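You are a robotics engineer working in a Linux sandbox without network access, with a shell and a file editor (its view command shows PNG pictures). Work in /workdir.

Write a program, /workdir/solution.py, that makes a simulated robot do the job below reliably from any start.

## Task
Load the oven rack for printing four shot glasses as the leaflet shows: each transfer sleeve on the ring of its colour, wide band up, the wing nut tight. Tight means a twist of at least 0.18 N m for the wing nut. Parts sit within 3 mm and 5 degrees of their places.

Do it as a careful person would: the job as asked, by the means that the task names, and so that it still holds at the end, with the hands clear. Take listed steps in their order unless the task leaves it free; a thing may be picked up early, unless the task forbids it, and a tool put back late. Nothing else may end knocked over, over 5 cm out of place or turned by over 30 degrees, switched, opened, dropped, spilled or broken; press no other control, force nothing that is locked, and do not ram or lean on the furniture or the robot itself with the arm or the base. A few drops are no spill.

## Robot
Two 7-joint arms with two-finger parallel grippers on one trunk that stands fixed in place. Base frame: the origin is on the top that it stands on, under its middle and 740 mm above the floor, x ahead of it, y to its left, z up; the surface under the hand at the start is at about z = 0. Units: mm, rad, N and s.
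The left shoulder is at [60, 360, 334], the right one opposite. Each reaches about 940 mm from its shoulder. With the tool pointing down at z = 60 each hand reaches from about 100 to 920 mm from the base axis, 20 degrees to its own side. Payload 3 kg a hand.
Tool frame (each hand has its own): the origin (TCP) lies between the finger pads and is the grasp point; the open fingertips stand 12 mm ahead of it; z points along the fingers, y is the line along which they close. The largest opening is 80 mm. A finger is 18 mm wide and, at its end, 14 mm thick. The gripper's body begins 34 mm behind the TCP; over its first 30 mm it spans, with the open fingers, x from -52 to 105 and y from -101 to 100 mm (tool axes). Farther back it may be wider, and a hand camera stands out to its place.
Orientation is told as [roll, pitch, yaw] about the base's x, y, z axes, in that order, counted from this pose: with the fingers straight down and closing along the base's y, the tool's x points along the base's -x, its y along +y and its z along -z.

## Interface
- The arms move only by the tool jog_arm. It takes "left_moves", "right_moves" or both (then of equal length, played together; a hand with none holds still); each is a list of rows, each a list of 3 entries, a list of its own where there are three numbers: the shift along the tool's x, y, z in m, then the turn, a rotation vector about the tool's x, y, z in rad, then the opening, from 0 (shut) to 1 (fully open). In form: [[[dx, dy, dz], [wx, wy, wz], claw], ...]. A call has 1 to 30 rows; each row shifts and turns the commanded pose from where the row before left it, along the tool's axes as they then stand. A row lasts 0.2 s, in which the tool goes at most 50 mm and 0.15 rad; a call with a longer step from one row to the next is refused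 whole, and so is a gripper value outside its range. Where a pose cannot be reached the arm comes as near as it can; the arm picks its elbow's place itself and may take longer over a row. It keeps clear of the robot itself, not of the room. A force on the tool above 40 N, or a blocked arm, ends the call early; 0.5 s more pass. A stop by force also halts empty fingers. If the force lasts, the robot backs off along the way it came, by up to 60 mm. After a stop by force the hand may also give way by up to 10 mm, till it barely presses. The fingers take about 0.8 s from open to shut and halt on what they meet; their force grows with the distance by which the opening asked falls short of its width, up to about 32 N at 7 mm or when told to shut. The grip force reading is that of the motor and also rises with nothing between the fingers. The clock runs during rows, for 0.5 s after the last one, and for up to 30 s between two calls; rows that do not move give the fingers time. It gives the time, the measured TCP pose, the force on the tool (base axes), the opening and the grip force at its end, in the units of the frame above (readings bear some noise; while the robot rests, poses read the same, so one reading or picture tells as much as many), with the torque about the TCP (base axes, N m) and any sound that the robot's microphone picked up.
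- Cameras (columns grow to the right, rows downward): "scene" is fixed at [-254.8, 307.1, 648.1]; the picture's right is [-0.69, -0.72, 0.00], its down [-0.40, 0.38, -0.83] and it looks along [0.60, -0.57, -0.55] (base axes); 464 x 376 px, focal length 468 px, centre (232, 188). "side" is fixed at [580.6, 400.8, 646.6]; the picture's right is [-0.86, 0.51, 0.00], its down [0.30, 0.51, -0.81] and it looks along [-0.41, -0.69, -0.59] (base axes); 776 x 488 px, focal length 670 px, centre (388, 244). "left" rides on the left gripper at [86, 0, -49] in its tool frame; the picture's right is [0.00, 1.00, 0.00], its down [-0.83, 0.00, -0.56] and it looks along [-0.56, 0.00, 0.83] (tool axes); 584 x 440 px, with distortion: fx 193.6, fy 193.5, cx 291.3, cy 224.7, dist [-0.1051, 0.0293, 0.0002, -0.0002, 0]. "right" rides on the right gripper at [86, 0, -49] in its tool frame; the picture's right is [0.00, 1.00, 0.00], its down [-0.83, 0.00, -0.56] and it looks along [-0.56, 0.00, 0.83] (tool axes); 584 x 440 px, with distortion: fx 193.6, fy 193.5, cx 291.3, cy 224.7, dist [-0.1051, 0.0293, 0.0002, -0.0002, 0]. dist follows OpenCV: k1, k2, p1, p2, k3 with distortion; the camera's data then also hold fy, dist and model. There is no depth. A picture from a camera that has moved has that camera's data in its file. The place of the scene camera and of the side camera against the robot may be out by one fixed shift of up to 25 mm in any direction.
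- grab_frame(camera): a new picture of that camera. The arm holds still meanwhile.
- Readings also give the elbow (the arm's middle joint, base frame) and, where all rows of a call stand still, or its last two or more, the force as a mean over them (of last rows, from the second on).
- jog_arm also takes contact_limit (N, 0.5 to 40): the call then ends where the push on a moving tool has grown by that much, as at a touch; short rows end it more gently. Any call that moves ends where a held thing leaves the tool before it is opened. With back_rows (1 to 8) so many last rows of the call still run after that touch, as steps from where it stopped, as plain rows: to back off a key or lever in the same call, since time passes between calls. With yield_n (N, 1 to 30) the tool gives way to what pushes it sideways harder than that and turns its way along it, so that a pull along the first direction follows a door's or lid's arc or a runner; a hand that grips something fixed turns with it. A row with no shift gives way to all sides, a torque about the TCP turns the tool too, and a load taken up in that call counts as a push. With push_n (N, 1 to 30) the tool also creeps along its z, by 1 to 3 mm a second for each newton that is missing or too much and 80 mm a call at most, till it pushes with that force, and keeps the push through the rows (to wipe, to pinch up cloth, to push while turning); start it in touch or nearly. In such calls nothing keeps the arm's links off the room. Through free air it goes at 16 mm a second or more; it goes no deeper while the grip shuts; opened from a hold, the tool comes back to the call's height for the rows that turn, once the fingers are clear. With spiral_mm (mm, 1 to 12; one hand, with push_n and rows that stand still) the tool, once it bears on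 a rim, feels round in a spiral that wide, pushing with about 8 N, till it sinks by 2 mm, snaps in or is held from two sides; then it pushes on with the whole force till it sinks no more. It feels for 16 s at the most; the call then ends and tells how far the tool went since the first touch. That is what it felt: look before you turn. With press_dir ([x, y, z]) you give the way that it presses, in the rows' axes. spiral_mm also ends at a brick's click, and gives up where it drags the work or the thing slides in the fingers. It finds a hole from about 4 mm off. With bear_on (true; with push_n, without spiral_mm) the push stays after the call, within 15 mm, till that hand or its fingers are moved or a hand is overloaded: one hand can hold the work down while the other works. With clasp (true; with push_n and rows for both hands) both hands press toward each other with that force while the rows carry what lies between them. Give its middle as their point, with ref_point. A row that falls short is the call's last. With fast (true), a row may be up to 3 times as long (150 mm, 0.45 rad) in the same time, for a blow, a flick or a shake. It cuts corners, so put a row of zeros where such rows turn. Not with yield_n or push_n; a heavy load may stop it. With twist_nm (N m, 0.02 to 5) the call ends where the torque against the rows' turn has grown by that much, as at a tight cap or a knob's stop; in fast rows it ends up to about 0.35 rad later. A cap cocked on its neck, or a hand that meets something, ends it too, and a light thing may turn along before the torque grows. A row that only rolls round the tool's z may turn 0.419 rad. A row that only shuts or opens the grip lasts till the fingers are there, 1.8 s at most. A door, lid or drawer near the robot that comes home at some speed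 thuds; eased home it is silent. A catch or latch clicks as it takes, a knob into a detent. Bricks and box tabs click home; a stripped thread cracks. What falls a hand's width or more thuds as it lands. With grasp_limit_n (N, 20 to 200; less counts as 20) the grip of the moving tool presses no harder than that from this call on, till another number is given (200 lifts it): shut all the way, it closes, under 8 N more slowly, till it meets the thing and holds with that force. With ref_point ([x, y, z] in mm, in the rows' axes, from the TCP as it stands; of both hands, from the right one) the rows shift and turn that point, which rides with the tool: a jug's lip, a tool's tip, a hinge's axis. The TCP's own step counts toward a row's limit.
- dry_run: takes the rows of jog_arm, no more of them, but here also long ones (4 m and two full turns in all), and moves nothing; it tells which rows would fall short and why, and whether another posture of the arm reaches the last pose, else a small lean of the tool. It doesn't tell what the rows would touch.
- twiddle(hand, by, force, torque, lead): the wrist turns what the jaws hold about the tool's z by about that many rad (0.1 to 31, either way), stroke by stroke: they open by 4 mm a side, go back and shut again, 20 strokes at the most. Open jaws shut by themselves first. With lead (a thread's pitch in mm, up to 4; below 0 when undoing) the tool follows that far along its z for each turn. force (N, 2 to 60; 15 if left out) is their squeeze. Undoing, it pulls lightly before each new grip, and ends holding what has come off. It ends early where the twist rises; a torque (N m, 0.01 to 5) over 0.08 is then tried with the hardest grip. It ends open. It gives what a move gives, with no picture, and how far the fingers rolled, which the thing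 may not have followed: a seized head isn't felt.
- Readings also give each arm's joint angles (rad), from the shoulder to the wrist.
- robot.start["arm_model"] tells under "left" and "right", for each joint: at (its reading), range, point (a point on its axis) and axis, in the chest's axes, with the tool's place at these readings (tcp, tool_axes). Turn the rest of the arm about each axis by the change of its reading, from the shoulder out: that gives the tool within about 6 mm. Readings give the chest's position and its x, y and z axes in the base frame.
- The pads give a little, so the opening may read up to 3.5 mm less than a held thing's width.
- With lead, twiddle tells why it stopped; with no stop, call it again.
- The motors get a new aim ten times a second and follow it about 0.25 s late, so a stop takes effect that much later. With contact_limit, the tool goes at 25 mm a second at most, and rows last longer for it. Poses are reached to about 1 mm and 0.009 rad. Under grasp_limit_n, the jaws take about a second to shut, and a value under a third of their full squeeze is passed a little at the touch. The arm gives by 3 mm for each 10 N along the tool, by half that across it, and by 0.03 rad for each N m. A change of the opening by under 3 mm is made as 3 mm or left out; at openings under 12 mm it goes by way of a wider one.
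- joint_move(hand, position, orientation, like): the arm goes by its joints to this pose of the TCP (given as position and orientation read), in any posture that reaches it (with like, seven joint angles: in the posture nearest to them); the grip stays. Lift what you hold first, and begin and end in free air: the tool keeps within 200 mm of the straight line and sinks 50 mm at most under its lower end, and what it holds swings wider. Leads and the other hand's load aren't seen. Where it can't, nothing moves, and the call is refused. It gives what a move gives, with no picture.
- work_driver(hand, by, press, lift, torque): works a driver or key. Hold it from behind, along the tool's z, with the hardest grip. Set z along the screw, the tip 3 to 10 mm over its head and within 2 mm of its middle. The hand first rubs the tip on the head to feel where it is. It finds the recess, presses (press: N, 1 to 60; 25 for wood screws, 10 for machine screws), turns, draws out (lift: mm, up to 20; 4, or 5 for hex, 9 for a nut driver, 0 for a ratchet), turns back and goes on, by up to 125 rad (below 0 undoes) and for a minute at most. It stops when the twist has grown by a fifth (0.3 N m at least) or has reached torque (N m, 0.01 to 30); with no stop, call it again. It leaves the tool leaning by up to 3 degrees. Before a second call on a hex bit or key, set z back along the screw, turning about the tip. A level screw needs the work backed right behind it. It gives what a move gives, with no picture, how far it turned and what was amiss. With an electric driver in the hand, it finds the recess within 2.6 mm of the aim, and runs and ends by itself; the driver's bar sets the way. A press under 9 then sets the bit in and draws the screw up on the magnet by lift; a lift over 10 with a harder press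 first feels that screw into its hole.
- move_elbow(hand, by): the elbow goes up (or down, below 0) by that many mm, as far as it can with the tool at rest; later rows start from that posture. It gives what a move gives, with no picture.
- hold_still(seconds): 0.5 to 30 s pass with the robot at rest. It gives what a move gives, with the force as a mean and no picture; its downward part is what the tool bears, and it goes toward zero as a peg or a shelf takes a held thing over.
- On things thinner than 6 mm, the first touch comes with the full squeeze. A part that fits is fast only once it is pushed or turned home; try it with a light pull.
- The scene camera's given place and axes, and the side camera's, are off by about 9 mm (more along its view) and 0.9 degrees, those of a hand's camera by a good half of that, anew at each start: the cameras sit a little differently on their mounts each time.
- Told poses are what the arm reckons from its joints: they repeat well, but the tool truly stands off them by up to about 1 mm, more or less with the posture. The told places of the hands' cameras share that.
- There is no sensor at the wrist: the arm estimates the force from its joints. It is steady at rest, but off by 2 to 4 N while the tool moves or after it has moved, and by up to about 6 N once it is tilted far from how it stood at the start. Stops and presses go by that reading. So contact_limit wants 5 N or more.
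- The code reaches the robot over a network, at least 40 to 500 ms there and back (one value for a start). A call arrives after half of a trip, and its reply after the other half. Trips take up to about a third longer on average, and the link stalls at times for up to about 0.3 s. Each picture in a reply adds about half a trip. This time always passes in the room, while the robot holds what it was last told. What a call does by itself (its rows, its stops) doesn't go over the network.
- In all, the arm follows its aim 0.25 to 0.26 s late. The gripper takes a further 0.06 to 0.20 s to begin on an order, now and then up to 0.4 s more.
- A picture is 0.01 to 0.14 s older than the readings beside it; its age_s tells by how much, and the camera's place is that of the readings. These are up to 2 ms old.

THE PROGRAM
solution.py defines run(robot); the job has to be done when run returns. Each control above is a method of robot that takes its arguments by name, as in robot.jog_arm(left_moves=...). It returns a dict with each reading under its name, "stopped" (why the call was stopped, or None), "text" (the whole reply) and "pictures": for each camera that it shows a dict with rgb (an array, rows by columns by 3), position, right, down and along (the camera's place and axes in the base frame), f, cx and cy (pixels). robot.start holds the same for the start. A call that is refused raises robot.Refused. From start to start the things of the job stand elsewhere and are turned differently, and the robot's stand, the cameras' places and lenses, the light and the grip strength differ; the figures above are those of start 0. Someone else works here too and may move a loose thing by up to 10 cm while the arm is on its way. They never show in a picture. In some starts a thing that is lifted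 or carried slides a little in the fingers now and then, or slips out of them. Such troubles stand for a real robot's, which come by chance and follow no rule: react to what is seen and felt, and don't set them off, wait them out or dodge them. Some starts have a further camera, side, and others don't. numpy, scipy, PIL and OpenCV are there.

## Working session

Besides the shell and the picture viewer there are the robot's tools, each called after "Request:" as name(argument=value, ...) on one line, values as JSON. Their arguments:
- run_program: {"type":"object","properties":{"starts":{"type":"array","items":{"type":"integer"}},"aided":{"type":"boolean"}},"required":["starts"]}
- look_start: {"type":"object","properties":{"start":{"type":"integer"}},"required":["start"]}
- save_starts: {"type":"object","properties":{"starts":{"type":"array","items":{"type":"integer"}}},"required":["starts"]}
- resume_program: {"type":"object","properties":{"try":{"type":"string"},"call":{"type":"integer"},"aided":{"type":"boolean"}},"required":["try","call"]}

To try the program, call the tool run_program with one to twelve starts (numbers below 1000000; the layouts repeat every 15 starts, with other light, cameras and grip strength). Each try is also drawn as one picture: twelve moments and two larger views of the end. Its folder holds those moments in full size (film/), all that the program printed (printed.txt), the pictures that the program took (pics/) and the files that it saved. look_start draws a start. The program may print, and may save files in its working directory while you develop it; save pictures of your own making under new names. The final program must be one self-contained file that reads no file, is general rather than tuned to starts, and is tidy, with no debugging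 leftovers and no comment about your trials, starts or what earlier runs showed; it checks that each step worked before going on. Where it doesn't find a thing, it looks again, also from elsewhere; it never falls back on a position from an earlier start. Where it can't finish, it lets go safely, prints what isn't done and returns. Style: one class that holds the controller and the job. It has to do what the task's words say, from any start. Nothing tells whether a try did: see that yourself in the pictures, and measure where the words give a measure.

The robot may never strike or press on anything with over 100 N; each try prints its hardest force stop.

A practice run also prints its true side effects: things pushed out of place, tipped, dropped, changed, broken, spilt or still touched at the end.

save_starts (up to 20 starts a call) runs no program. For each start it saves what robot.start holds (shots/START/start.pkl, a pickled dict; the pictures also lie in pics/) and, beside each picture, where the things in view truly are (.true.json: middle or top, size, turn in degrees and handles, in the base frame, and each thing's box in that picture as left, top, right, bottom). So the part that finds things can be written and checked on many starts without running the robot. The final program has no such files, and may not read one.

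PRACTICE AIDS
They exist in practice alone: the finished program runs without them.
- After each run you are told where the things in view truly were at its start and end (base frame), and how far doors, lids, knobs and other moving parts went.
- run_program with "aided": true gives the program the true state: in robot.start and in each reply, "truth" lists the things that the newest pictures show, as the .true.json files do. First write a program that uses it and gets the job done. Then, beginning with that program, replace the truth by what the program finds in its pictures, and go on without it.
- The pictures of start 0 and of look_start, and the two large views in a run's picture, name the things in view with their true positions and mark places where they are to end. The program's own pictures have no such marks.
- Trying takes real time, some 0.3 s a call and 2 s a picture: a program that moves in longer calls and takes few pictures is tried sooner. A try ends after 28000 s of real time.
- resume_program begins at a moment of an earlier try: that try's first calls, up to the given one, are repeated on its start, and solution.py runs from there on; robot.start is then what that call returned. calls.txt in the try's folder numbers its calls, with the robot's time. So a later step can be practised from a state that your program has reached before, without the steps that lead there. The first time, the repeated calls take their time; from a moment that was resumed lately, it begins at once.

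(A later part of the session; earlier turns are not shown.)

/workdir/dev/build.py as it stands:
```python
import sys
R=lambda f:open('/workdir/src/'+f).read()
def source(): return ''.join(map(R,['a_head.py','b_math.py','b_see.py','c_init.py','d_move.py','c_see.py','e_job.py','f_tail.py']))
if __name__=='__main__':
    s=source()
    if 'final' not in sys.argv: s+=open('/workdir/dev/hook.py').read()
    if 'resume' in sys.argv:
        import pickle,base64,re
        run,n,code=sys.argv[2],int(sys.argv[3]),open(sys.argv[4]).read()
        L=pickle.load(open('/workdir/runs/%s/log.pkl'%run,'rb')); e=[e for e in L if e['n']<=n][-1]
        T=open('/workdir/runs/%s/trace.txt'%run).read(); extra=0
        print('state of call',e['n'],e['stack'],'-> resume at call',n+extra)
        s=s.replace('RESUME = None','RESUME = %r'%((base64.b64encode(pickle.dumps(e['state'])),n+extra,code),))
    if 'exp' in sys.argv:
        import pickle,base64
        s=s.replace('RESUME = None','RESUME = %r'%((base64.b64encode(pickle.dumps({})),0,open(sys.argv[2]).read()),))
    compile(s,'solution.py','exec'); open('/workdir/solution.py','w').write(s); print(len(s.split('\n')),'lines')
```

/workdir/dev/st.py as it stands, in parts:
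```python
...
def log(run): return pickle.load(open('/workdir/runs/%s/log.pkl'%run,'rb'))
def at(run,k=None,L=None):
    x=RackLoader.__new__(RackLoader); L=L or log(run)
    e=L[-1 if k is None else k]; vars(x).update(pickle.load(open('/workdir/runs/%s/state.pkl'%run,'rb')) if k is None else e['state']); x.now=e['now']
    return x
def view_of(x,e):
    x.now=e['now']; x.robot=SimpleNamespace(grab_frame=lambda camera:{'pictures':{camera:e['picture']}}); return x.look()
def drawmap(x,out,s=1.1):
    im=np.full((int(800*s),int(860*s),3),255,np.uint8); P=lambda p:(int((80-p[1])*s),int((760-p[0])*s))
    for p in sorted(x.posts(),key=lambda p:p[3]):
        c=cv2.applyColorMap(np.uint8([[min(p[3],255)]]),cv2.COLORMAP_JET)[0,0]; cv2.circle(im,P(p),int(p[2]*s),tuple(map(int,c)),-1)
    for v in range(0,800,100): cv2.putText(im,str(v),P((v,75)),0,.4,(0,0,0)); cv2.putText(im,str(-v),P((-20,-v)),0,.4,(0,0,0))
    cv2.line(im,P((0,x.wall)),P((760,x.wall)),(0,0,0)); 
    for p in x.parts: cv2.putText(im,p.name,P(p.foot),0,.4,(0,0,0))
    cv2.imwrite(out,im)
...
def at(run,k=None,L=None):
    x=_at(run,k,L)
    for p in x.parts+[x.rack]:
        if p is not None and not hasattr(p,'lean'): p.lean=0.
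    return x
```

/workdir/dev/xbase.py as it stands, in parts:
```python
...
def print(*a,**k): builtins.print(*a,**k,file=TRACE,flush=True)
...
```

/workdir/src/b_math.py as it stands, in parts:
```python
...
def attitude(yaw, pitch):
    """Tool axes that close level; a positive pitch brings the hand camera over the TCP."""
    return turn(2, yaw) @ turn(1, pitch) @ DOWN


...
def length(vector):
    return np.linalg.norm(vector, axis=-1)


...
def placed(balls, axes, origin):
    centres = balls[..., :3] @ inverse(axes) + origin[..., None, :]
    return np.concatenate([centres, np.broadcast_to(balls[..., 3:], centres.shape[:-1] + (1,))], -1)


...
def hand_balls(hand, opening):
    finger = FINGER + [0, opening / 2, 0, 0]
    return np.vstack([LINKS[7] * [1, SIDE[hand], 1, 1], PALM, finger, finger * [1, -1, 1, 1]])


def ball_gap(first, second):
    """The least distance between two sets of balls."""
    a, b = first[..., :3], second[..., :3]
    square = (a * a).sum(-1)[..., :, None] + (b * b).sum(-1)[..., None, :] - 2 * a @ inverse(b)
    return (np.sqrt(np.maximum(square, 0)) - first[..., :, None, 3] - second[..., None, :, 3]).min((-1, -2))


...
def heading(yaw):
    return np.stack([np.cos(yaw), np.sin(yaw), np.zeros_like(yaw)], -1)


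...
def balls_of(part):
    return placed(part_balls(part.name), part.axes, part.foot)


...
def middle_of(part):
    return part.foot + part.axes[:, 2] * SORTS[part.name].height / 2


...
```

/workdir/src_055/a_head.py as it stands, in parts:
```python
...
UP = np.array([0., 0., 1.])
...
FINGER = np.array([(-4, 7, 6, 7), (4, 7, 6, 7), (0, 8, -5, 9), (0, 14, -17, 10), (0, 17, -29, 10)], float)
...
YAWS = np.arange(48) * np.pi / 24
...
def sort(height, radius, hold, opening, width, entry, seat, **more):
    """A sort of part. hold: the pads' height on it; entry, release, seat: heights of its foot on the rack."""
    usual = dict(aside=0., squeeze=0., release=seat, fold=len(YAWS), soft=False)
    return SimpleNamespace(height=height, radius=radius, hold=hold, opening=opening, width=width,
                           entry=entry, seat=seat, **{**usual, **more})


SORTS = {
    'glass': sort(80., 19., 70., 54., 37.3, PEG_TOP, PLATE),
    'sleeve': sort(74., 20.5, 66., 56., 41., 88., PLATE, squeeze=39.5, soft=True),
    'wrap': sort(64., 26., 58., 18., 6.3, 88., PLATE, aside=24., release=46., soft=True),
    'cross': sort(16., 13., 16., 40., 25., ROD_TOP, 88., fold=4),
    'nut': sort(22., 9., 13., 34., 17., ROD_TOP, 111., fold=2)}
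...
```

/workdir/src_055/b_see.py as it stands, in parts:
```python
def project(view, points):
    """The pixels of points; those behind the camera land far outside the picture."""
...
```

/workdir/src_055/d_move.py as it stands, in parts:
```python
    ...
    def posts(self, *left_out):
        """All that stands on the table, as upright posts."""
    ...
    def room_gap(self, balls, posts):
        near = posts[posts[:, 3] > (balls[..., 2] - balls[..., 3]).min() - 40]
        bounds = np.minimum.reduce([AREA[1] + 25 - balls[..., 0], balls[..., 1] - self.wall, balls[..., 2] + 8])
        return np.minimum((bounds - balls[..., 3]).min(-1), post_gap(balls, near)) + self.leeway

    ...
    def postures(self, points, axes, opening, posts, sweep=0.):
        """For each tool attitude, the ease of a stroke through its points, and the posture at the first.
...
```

Request:
resume_program(try="059_start84", call=356, aided=true)

```text
start 84: the program ran to its end; ended at 730 s after 40 calls; force stops 0; side effects: none; picture: runs/060_start84/film.png
truly, at the start (base frame, mm): oven rack middle [247.0, -384.0, 59.0], turned -92.0 degrees; white shot glass middle [227.0, -507.0, 40.0], turned -86.0 degrees; sunrise transfer sleeve middle [362.0, -554.0, 37.0], turned -94.0 degrees; silicone wrap middle [226.0, -247.0, 32.0], turned -96.0 degrees; white shot glass middle [299.0, -519.0, 40.0], turned -87.0 degrees; flower transfer sleeve middle [182.0, -594.0, 37.0], turned -54.0 degrees; silicone wrap middle [222.0, -173.0, 32.0], turned -90.0 degrees; white shot glass middle [404.0, -435.0, 40.0], turned -102.0 degrees; mountain transfer sleeve middle [407.0, -626.0, 37.0], turned -72.0 degrees; silicone wrap middle [302.0, -238.0, 32.0],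 turned -92.0 degrees; white shot glass middle [429.0, -518.0, 40.0], turned -113.0 degrees; wave transfer sleeve middle [265.0, -606.0, 37.0], turned -48.0 degrees; silicone wrap middle [311.0, -141.0, 32.0], turned -87.0 degrees; hold-down cross middle [413.0, -201.0, 8.0], turned -87.0 degrees; wing nut middle [377.0, -328.0, 11.0], turned -32.0 degrees; shipping label middle [412.0, -65.0, 75.0], turned -90.0 degrees
truly, at the end (base frame, mm): oven rack middle [262.0, -367.0, 59.0], turned -91.0 degrees; white shot glass middle [305.0, -410.0, 48.0], turned 173.0 degrees; sunrise transfer sleeve middle [429.0, -513.0, 37.0], turned -86.0 degrees; silicone wrap middle [226.0, -247.0, 32.0], turned -96.0 degrees; white shot glass middle [306.0, -324.0, 48.0], turned -117.0 degrees; flower transfer sleeve middle [218.0, -410.0, 45.0], turned -147.0 degrees; silicone wrap middle [222.0, -173.0, 32.0], turned -90.0 degrees; white shot glass middle [219.0, -410.0, 48.0], turned 138.0 degrees; mountain transfer sleeve middle [305.0, -410.0, 45.0], turned -170.0 degrees; silicone wrap middle [302.0, -238.0, 32.0], turned -92.0 degrees; white shot glass middle [220.0, -323.0, 48.0], turned -133.0 degrees; wave transfer sleeve middle [292.0, -667.0, 37.0], turned 30.0 degrees; silicone wrap middle [311.0, -141.0, 32.0], turned -87.0 degrees; hold-down cross middle [413.0, -201.0, 8.0], turned -87.0 degrees; wing nut middle [377.0, -328.0, 11.0], turned -32.0 degrees; shipping label middle [412.0, -65.0, 75.0], turned -90.0 degrees
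```

Request:
resume_program(try="059_start86", call=37, aided=true)

```text
start 86: the program ran to its end; ended at 179 s after 56 calls; force stops 0; side effects: none; picture: runs/061_start86/film.png
truly, at the start (base frame, mm): oven rack middle [293.0, -384.0, 59.0], turned -89.0 degrees; sunrise transfer sleeve middle [366.0, -599.0, 37.0], turned -89.0 degrees; silicone wrap middle [150.0, -267.0, 32.0], turned -106.0 degrees; white shot glass middle [248.0, -513.0, 40.0], turned -80.0 degrees; silicone wrap middle [234.0, -191.0, 32.0], turned -78.0 degrees; white shot glass middle [341.0, -525.0, 40.0], turned -89.0 degrees; mountain transfer sleeve middle [443.0, -622.0, 37.0], turned -67.0 degrees; silicone wrap middle [305.0, -248.0, 32.0], turned -90.0 degrees; white shot glass middle [430.0, -510.0, 40.0], turned -112.0 degrees; wave transfer sleeve middle [291.0, -603.0, 37.0], turned -37.0 degrees; silicone wrap middle [322.0, -174.0, 32.0], turned -85.0 degrees; hold-down cross middle [424.0, -225.0, 8.0], turned -87.0 degrees; wing nut middle [443.0, -449.0, 11.0], turned -36.0 degrees; leaflet middle [585.0, -441.0, 139.0], turned -90.0 degrees; shipping label middle [412.0, -65.0, 75.0], turned -90.0 degrees; label feeder middle [438.0, -65.0, 38.0], turned -90.0 degrees
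truly, at the end (base frame, mm): oven rack middle [293.0, -384.0, 59.0], turned -89.0 degrees; white shot glass middle [130.0, -490.0, 40.0], turned -101.0 degrees; sunrise transfer sleeve middle [366.0, -599.0, 37.0], turned -89.0 degrees; silicone wrap middle [150.0, -267.0, 32.0], turned -106.0 degrees; white shot glass middle [248.0, -513.0, 40.0], turned -80.0 degrees; flower transfer sleeve middle [100.0, -583.0, 37.0], turned -84.0 degrees; silicone wrap middle [234.0, -191.0, 32.0], turned -78.0 degrees; white shot glass middle [341.0, -525.0, 40.0], turned -89.0 degrees; mountain transfer sleeve middle [443.0, -622.0, 37.0], turned -67.0 degrees; silicone wrap middle [305.0, -248.0, 32.0], turned -90.0 degrees; white shot glass middle [470.0, -339.0, 19.0], turned -159.0 degrees; wave transfer sleeve middle [291.0, -603.0, 37.0], turned -37.0 degrees; silicone wrap middle [322.0, -174.0, 32.0], turned -85.0 degrees; hold-down cross middle [424.0, -225.0, 8.0], turned -87.0 degrees; wing nut middle [443.0, -448.0, 11.0], turned -40.0 degrees; shipping label middle [412.0, -65.0, 75.0], turned -90.0 degrees
```

Request:
resume_program(try="059_start90", call=370, aided=true)

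```text
start 90: the program ran to its end; ended at 736 s after 40 calls; force stops 0; side effects: none; picture: runs/062_start90/film.png
truly, at the start (base frame, mm): oven rack middle [234.0, -286.0, 59.0], turned -90.0 degrees; white shot glass middle [179.0, -428.0, 40.0], turned -70.0 degrees; sunrise transfer sleeve middle [370.0, -455.0, 37.0], turned -89.0 degrees; silicone wrap middle [223.0, -147.0, 32.0], turned -76.0 degrees; white shot glass middle [292.0, -414.0, 40.0], turned -76.0 degrees; flower transfer sleeve middle [160.0, -494.0, 37.0], turned -84.0 degrees; silicone wrap middle [106.0, -93.0, 32.0], turned -85.0 degrees; white shot glass middle [446.0, -367.0, 40.0], turned -96.0 degrees; mountain transfer sleeve middle [464.0, -524.0, 37.0], turned -86.0 degrees; silicone wrap middle [299.0, -148.0, 32.0], turned -80.0 degrees; white shot glass middle [371.0, -392.0, 40.0], turned -81.0 degrees; wave transfer sleeve middle [302.0, -522.0, 37.0], turned -15.0 degrees; silicone wrap middle [275.0, -54.0, 32.0], turned -96.0 degrees; hold-down cross middle [456.0, -108.0, 8.0], turned -102.0 degrees; wing nut middle [369.0, -242.0, 11.0], turned -18.0 degrees; shipping label middle [412.0, 35.0, 75.0], turned -90.0 degrees
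truly, at the end (base frame, mm): oven rack middle [255.0, -265.0, 59.0], turned -90.0 degrees; white shot glass middle [298.0, -307.0, 48.0], turned -47.0 degrees; sunrise transfer sleeve middle [212.0, -222.0, 45.0], turned -94.0 degrees; silicone wrap middle [223.0, -147.0, 32.0], turned -76.0 degrees; white shot glass middle [299.0, -221.0, 48.0], turned 110.0 degrees; flower transfer sleeve middle [160.0, -494.0, 37.0], turned -84.0 degrees; silicone wrap middle [106.0, -93.0, 32.0], turned -85.0 degrees; white shot glass middle [211.0, -307.0, 48.0], turned 136.0 degrees; mountain transfer sleeve middle [298.0, -308.0, 45.0], turned -132.0 degrees; silicone wrap middle [299.0, -148.0, 32.0], turned -80.0 degrees; white shot glass middle [212.0, -222.0, 48.0], turned -73.0 degrees; wave transfer sleeve middle [486.0, -558.0, 21.0], turned -107.0 degrees; silicone wrap middle [275.0, -54.0, 32.0], turned -96.0 degrees; hold-down cross middle [456.0, -108.0, 8.0], turned -102.0 degrees; wing nut middle [369.0, -242.0, 11.0], turned -18.0 degrees; shipping label middle [412.0, 35.0, 75.0], turned -90.0 degrees
```

Request:
resume_program(try="059_start82", call=77, aided=true)

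```text
start 82: the program ran to its end; ended at 254 s after 44 calls; force stops 0; side effects: none; picture: runs/063_start82/film.png
truly, at the start (base frame, mm): oven rack middle [255.0, -291.0, 59.0], turned -81.0 degrees; white shot glass middle [211.0, -423.0, 40.0], turned -88.0 degrees; sunrise transfer sleeve middle [434.0, -406.0, 37.0], turned -114.0 degrees; silicone wrap middle [104.0, -204.0, 32.0], turned -76.0 degrees; white shot glass middle [290.0, -426.0, 40.0], turned -90.0 degrees; flower transfer sleeve middle [181.0, -501.0, 37.0], turned -49.0 degrees; silicone wrap middle [118.0, -63.0, 32.0], turned -85.0 degrees; white shot glass middle [441.0, -341.0, 40.0], turned -79.0 degrees; mountain transfer sleeve middle [371.0, -494.0, 37.0], turned -80.0 degrees; silicone wrap middle [346.0, -138.0, 32.0], turned -78.0 degrees; white shot glass middle [509.0, -333.0, 40.0], turned -90.0 degrees; wave transfer sleeve middle [265.0, -536.0, 37.0], turned -31.0 degrees; silicone wrap middle [250.0, -89.0, 32.0], turned -108.0 degrees; hold-down cross middle [461.0, -130.0, 8.0], turned -85.0 degrees; wing nut middle [424.0, -261.0, 11.0], turned -49.0 degrees; shipping label middle [412.0, 35.0, 75.0], turned -90.0 degrees
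truly, at the end (base frame, mm): oven rack middle [272.0, -292.0, 59.0], turned -81.0 degrees; white shot glass middle [211.0, -423.0, 40.0], turned -88.0 degrees; sunrise transfer sleeve middle [434.0, -406.0, 37.0], turned -114.0 degrees; silicone wrap middle [104.0, -204.0, 32.0], turned -76.0 degrees; white shot glass middle [290.0, -426.0, 40.0], turned -90.0 degrees; flower transfer sleeve middle [181.0, -501.0, 37.0], turned -49.0 degrees; silicone wrap middle [118.0, -63.0, 32.0], turned -85.0 degrees; white shot glass middle [407.0, -189.0, 42.0], turned 95.0 degrees; mountain transfer sleeve middle [371.0, -494.0, 37.0], turned -80.0 degrees; silicone wrap middle [346.0, -138.0, 32.0], turned -78.0 degrees; white shot glass middle [235.0, -341.0, 48.0], turned 84.0 degrees; wave transfer sleeve middle [265.0, -536.0, 37.0], turned -31.0 degrees; silicone wrap middle [250.0, -89.0, 32.0], turned -108.0 degrees; hold-down cross middle [461.0, -130.0, 8.0], turned -85.0 degrees; wing nut middle [425.0, -261.0, 11.0], turned -45.0 degrees; leaflet middle [628.0, -232.0, 139.0], turned -90.0 degrees
```

```bash
cd /workdir && cat > /tmp/h.py <<'E'
exec(open('/workdir/dev/st.py').read())
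ims=[]
for run in ('061_start86','062_start90'):
    x=at(run); drawmap(x,'/tmp/m.png',.75); ims.append(cv2.imread('/tmp/m.png')); print(x.wall,[(p.name,p.foot,np.degrees([p.yaw,p.lean])) for p in x.parts if p.lean])
L=log('063_start82'); x=at('063_start82',len(L)-1,L); tiles=[]
for e in L[-17:]:
    v=view_of(x,e); c=np.array([407.,-189,42]); p=project(v,c[None])[0]
    if 40<p[0]<544 and 40<p[1]<380:
        d=length(v.eye-c); r=int(60*193/d)+8
        im=cv2.getRectSubPix(e['picture']['rgb'],(2*r,2*r),tuple(map(float,p)))
        im=cv2.resize(im,(215,215),interpolation=cv2.INTER_CUBIC); tiles.append(im[...,::-1])
cv2.imwrite('/tmp/t.png',np.vstack([np.hstack(ims),np.hstack(tiles[:3]+tiles[-3:])]))
E
python /tmp/h.py; grep "spot_parts.*glass" runs/063_start82/trace.txt | cut -c1-200
```

```text
-689.5 [('glass', array([ 484.26, -376.51,   19.  ]), array([111.13,  90.  ]))]
-590.5 [('sleeve', array([ 450.4 , -547.54,   20.5 ]), array([-17.25,  90.  ]))]
 < spot_parts [10] glass 3 = [<glass [ 291.04 -425.95    0.  ] y-0 q0.99> <glass [ 211.57 -423.1     0.  ] y0 q0.94>]
 < spot_parts [12] glass 3 = [<glass [ 291.05 -425.95    0.  ] y-0 q0.96> <glass [ 211.57 -423.08    0.  ] y0 q0.92>]
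```

View /tmp/t.png

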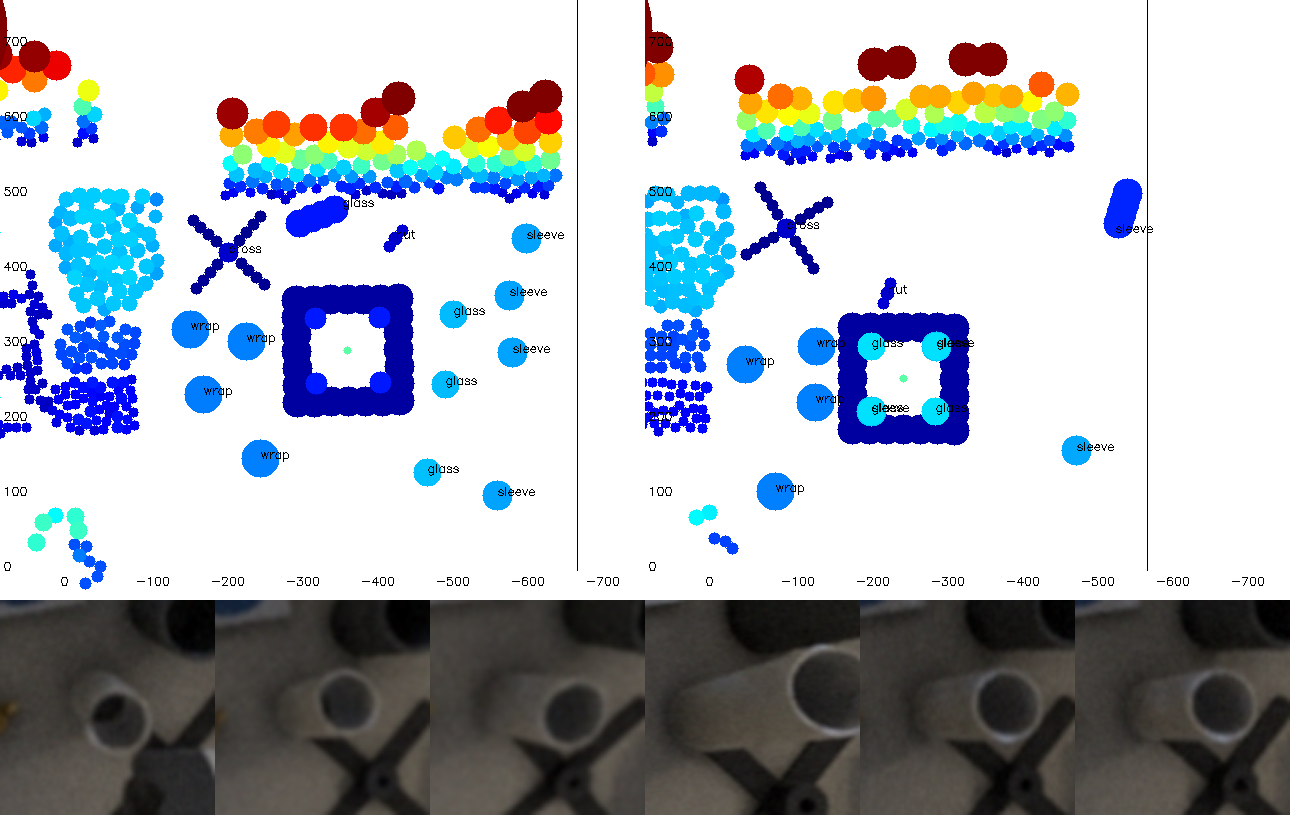

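```bash
cd /workdir && cat > /tmp/i.py <<'E'
exec(open('/workdir/dev/st.py').read())
for run in ('061_start86','062_start90'):
    x=at(run); part=[p for p in x.parts if p.lean][0]; posts=x.posts(part); sort=SORTS[part.name]; x.leeway=4.
    print(run, 'gap', x.room_gap(balls_of(part),posts))
    m=middle_of(part)*(1,1,0); A=heading(part.yaw); B=heading(part.yaw+np.pi/2); H=sort.height/2; R=sort.radius
    cands=[('side%+d at %+d'%(s,a),m+a*A+s*R*B,-s*B) for s in (1,-1) for a in (-H+6,0,H-6)]+[('end%+d at %+d'%(s,b),m+s*H*A+b*B,-s*A) for s in (1,-1) for b in (-14,0,14)]
    for label,edge,push in cands:
        res=[]
        for z in (22,32,40):
          for pitch in (-40,-25,0,25,42,58,68):
            axes=attitude(YAWS,np.radians(pitch))
            outs=np.arange(0,50,2.)
            tips=edge+z*UP-outs[:,None,None]*push
            balls=placed(hand_balls('right',0),axes,tips)
            gap=ball_gap(balls,balls_of(part))
            ok=gap>(2 if label[0]=='s' else 7)
            first=len(outs)-1-np.argmin(ok[::-1],0)+1; good=first<len(outs); first=first.clip(0,len(outs)-1)
            start=edge+z*UP-outs[first][:,None]*push
            low=(placed(FINGER,axes,start)[...,2]-FINGER[:,3]).min(-1)
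            pts=np.stack([start+140*UP,start,start+50*push,start+50*push+110*UP],1)
            ease,q=x.postures(pts,axes,0,posts); ease=ease*good*(low<1.6*R)
            if ease.max()>0: res.append((round(ease.max(),2),z,pitch,round(np.degrees(YAWS[ease.argmax()])),int(outs[first[ease.argmax()]])))
        print('  ',label,sorted(res)[::-1][:3])
E
python /tmp/i.py | sed 's/np.float64//g'
```

```text
061_start86 gap 9.506723403930664
   side+1 at -34 [((0.18), 22, 42, 165, 20), ((0.04), 32, 42, 165, 18)]
   side+1 at +0 [((1.0), 32, 42, 158, 18), ((0.78), 22, 42, 158, 20), ((0.57), 22, -25, 15, 16)]
   side+1 at +34 [((1.12), 40, 42, 158, 8), ((0.99), 40, -25, 352, 6), ((0.88), 32, 42, 158, 14)]
   side-1 at -34 []
   side-1 at +0 []
   side-1 at +34 [((0.84), 40, -25, 345, 10), ((0.82), 40, 42, 165, 8), ((0.65), 40, 58, 165, 8)]
   end+1 at -14 [((1.25), 40, -25, 352, 16), ((1.15), 40, 42, 202, 14), ((0.92), 32, 42, 202, 22)]
   end+1 at +0 [((1.26), 40, 42, 158, 18), ((1.26), 32, 42, 158, 22), ((1.16), 22, 42, 150, 24)]
   end+1 at +14 [((1.35), 40, 0, 338, 14), ((1.35), 32, 0, 338, 18), ((1.35), 22, 0, 352, 20)]
   end-1 at -14 []
   end-1 at +0 [((0.11), 40, -25, 15, 26), ((0.08), 40, -40, 22, 26), ((0.07), 40, 42, 202, 26)]
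   end-1 at +14 [((1.25), 40, 42, 158, 22), ((0.96), 32, 42, 202, 26), ((0.8), 40, 58, 150, 26)]
062_start90 gap 10.587857708143588
   side+1 at -31 [((1.31), 40, 58, 105, 12), ((1.31), 40, -40, 278, 12), ((1.3), 32, 58, 112, 16)]
   side+1 at +0 []
   side+1 at +31 []
   side-1 at -31 [((0.41), 40, -40, 270, 8)]
   side-1 at +0 []
   side-1 at +31 []
   end+1 at -14 []
   end+1 at +0 []
   end+1 at +14 []
   end-1 at -14 [((1.31), 40, -40, 270, 26), ((1.31), 32, -40, 270, 28), ((1.25), 32, 58, 105, 28)]
   end-1 at +0 [((1.32), 40, -25, 270, 28), ((1.32), 32, -25, 270, 30), ((1.32), 22, -25, 270, 32)]
   end-1 at +14 [((1.32), 40, -25, 292, 26), ((1.32), 32, -25, 278, 30), ((1.32), 22, -25, 270, 30)]
```

```bash
cd /workdir; wc -l src/*; cat dev/build.py; cat src/a_head.py
```

```text
  114 src/a_head.py
  213 src/b_math.py
  270 src/b_see.py
   13 src/c_init.py
  287 src/c_see.py
  251 src/d_move.py
  523 src/e_job.py
    4 src/f_tail.py
 1675 total
import sys
R=lambda f:open('/workdir/src/'+f).read()
def source(): return ''.join(map(R,['a_head.py','b_math.py','b_see.py','c_init.py','d_move.py','c_see.py','e_job.py','f_tail.py']))
if __name__=='__main__':
    s=source()
    if 'final' not in sys.argv: s+=open('/workdir/dev/hook.py').read()
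    if 'resume' in sys.argv:
        import pickle,base64,re
        run,n,code=sys.argv[2],int(sys.argv[3]),open(sys.argv[4]).read()
        L=pickle.load(open('/workdir/runs/%s/log.pkl'%run,'rb')); e=[e for e in L if e['n']<=n][-1]
        T=open('/workdir/runs/%s/trace.txt'%run).read(); extra=0
        print('state of call',e['n'],e['stack'],'-> resume at call',n+extra)
        s=s.replace('RESUME = None','RESUME = %r'%((base64.b64encode(pickle.dumps(e['state'])),n+extra,code),))
    if 'exp' in sys.argv:
        import pickle,base64
        s=s.replace('RESUME = None','RESUME = %r'%((base64.b64encode(pickle.dumps({})),0,open(sys.argv[2]).read()),))
    compile(s,'solution.py','exec'); open('/workdir/solution.py','w').write(s); print(len(s.split('\n')),'lines')
"""Loads the oven rack: glasses, transfer sleeves, wraps, hold-down cross, wing nut.

Lengths are in mm, angles in rad, places in the base frame.
"""
from copy import copy
from itertools import product
from types import SimpleNamespace

import cv2
import numpy as np
from scipy.spatial import cKDTree
from scipy.spatial.transform import Rotation

# The right arm. The left one is its mirror image in y, at the same joint angles.
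SIDE = {'right': 1., 'left': -1.}
OTHER = {'right': 'left', 'left': 'right'}
SHOULDER = np.array([60., -360., 334.])
UPPER_ARM = np.array([82.5, 0., 316.])
FOREARM = np.array([-82.5, 0., 384.])
WRIST_TO_TCP = np.array([-88., 0., 207.])
JOINT_LOW = np.array([-2.862, -1.728, -2.862, .105, -2.862, -.46, -3.648])
JOINT_HIGH = np.array([2.862, 1.728, 2.862, 3.037, 2.862, 3.124, 2.077])
PARKED = np.array([0., -.6, 0., 2., 0., 2.2, 0.])
AWAY = np.array([.15, -.7, 0., 1.5, 0., 2., 0.])
DOWN = np.diag([-1., 1., -1.])
UP = np.array([0., 0., 1.])

# Each link as runs of balls in its own frame: first ball, last ball (x, y, z, radius), count.
LINKS = [np.vstack([np.linspace(*run) for run in link]) for link in (
    [((0, 0, -320, 72), (0, 0, -215, 58), 4), ((-80, 0, -300, 75), (-30, 0, -260, 62), 2)],
    [((0, 0, -190, 56), (0, 0, -110, 56), 3), ((0, -20, -75, 56), (0, -72, 0, 57), 4),
     ((0, -40, 0, 56), (0, 0, 0, 56), 2)],
    [((0, 0, 190, 56), (0, 0, 110, 56), 3), ((0, 20, 75, 56), (0, 72, 0, 57), 4)],
    [((0, 0, 235, 56), (82.5, 56, 316, 56), 4)],
    [((0, -56, 0, 56), (0, -10, 0, 56), 2), ((-30, -35, 30, 56), (-82.5, 0, 120, 56), 4)],
    [((0, 0, -240, 56), (0, 20, -195, 50), 2), ((0, 55, -160, 40), (0, 88, -60, 36), 4),
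     ((0, 80, 0, 50), (0, 55, 0, 50), 2)],
    [((0, 0, 0, 50), (-88, 0, 0, 50), 4), ((-88, 0, -52, 46), (-88, 0, 25, 46), 3)],
    [((0, 0, -130, 46), (0, -60, -122, 25), 2), ((0, -72, -85, 31), (0, 75, -85, 31), 6),
     ((0, -77, -60, 25), (0, 77, -60, 25), 7), ((-37, 0, -62, 19), (-30, 0, -75, 24), 2),
     ((50, 0, -80, 10), (88, 0, -60, 20), 2)])]
PALM = np.vstack([np.linspace((x, -92, -42, 8.5), (x, 92, -42, 8.5), 13) for x in (-10, 10)]
                 + [np.linspace((-47, -12, -48, 6), (-47, 12, -48, 6), 3)])
FINGER = np.array([(-4, 7, 6, 7), (4, 7, 6, 7), (0, 8, -5, 9), (0, 14, -17, 10), (0, 17, -29, 10)], float)
MAST = np.vstack([np.linspace((0, 0, 90, 40), (-150, 0, 790, 45), 14), [(0, 0, 30, 60), (55, 0, 105, 40), (-145, 0, 920, 90)]])
# The hand and the arm's stand with the margins by which the robot keeps them apart.
HAND_ZONE = np.vstack([np.linspace((0, -75, -51, 49), (0, 75, -51, 49), 7), np.linspace((0, -47, -6, 39), (0, 47, -6, 39), 3)])
STAND_ZONE = np.vstack([np.linspace((73, -360, 70, 70), (73, -360, 110, 70), 3),
                        np.linspace((60, -360, 180, 51), (60, -360, 334, 51), 6)])
PADS = np.array([0., 0., 5.])
EYE = np.array([86., 0., -49.])
YAWS = np.arange(48) * np.pi / 24
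NO_BALLS = np.zeros((0, 4))

# The rack in its own frame.
PLATE, PLATE_HALF, RING_RADIUS, PEG_TOP, ROD_TOP = 8., 85., 36.8, 38., 118.
PEGS = {'blue': (43., 43.), 'green': (43., -43.), 'orange': (-43., 43.), 'pink': (-43., -43.)}
ROD_HOLD, RACK_PLAY = 106., 40.
NUT_SEAT, SNUG, TIGHT, ASKEW = 104., .2, .34, .044

# Seeing: the part of the picture above the gripper's body, the searched area, and chroma by colour.
FRAME = np.array([584., 408.])
AREA, CELL = (-20., 700., -760., 80.), 1.5
TINTS = {'blue': (-.48, .48), 'green': (-.67, -.25), 'orange': (.58, -.42), 'pink': (.72, .38), 'brass': (.25, -.8)}

# The widths, in pixels, of the rounds of a search for an outline.
SEARCH = (6, 4, 2.5, 1.5, 1.5)

# Heights on a sleeve: its wide band, and its picture, which the wrap covers.
BAND, MOTIF = (64., 68.), (30., 40., 50., 58.)

# Places of the hand camera (x, y, z) with the hand's yaw and pitch in degrees; those for the rack count from it.
HIGH_STATIONS = [(330, -430, 450, 0, 5), (270, -340, 450, 0, 8), (330, -250, 450, 0, 5), (290, -110, 450, 0, 10),
                 (240, -160, 420, 50, 34), (290, -290, 420, 0, 34), (390, -370, 420, 0, 32), (280, -450, 420, -35, 34)]
RACK_STATIONS = [(30, -40, 260, -45, 40), (90, 0, 250, 0, 52), (10, 0, 230, 0, 30), (30, 50, 260, 55, 40)]
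SPARE_STATIONS = [(230, -480, 300, 0, 34), (390, -480, 300, 0, 34), (420, -340, 300, 0, 34), (400, -200, 300, 0, 34),
                  (230, -170, 300, 45, 34)]
END_STATIONS = [(150, 210), (190, 310), (-150, 210), (-190, 310)]
# The wrist keeps ahead of this x. Posts stand in for what lies beyond the searched area or has not been looked at yet.
BEHIND = -110.
BEYOND = np.array([(230, 250, 170, 100), (450, 250, 170, 100), (720, 200, 130, 290), (720, 400, 130, 290)], float)
UNSEEN = np.array([(x, y, 50, 110 if x < 600 else 290) for x in range(180, 720, 90) for y in range(-640, 100, 90)], float)


def sort(height, radius, hold, opening, width, entry, seat, **more):
    """A sort of part. hold: the pads' height on it; entry, release, seat: heights of its foot on the rack."""
    usual = dict(aside=0., squeeze=0., release=seat, fold=len(YAWS), soft=False)
    return SimpleNamespace(height=height, radius=radius, hold=hold, opening=opening, width=width,
                           entry=entry, seat=seat, **{**usual, **more})


SORTS = {
    'glass': sort(80., 19., 70., 54., 37.3, PEG_TOP, PLATE),
    'sleeve': sort(74., 20.5, 66., 56., 41., 88., PLATE, squeeze=39.5, soft=True),
    'wrap': sort(64., 26., 58., 18., 6.3, 88., PLATE, aside=24., release=46., soft=True),
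    'cross': sort(16., 13., 16., 40., 25., ROD_TOP, 88., fold=4),
    'nut': sort(22., 9., 13., 34., 17., ROD_TOP, 111., fold=2)}

# Holds, the best first. On a standing part: the tool's pitch against it, in degrees. On a part that lies on its side:
# the pads' share of its height, and that pitch. There a wrap is taken across, not by its wall.
PITCHES = (34, 42, 26, 50, 15, 58, 0, 66, 76, 86, -10, -20)
LYING_HOLDS = ((.8, 68), (.8, 78), (.8, -50), (.8, -56), (.8, 88), (.65, -48), (.6, 80),
               (.5, 105), (.5, -75), (.2, 105), (.2, -90), (.2, 124), (.2, -105))
# Ways to turn a tipped nut, and to move one in any pose: the tool's yaw against the nut's lean, and its pitch at taking
# and at setting down, in degrees.
RIGHTINGS = [(180, -10, 58), (180, -20, 50), (0, 32, -36), (0, 46, -24), (180, -25, 66), (0, 46, -46), (180, -25, 58),
             (0, 46, -36), (180, 8, 66)]
REMOVALS = [(skew + facing, pitch, pitch) for skew in (0, 15, -15, 90, 75, -75, 30, -30, 60, -60, 45, -45)
            for pitch in (15, 34, 0, 46, -20) for facing in (180, 0)]
ACROSS = dict(aside=0., opening=68., width=36., squeeze=36.)


class Unfinished(Exception):
    """The job cannot go on."""
```

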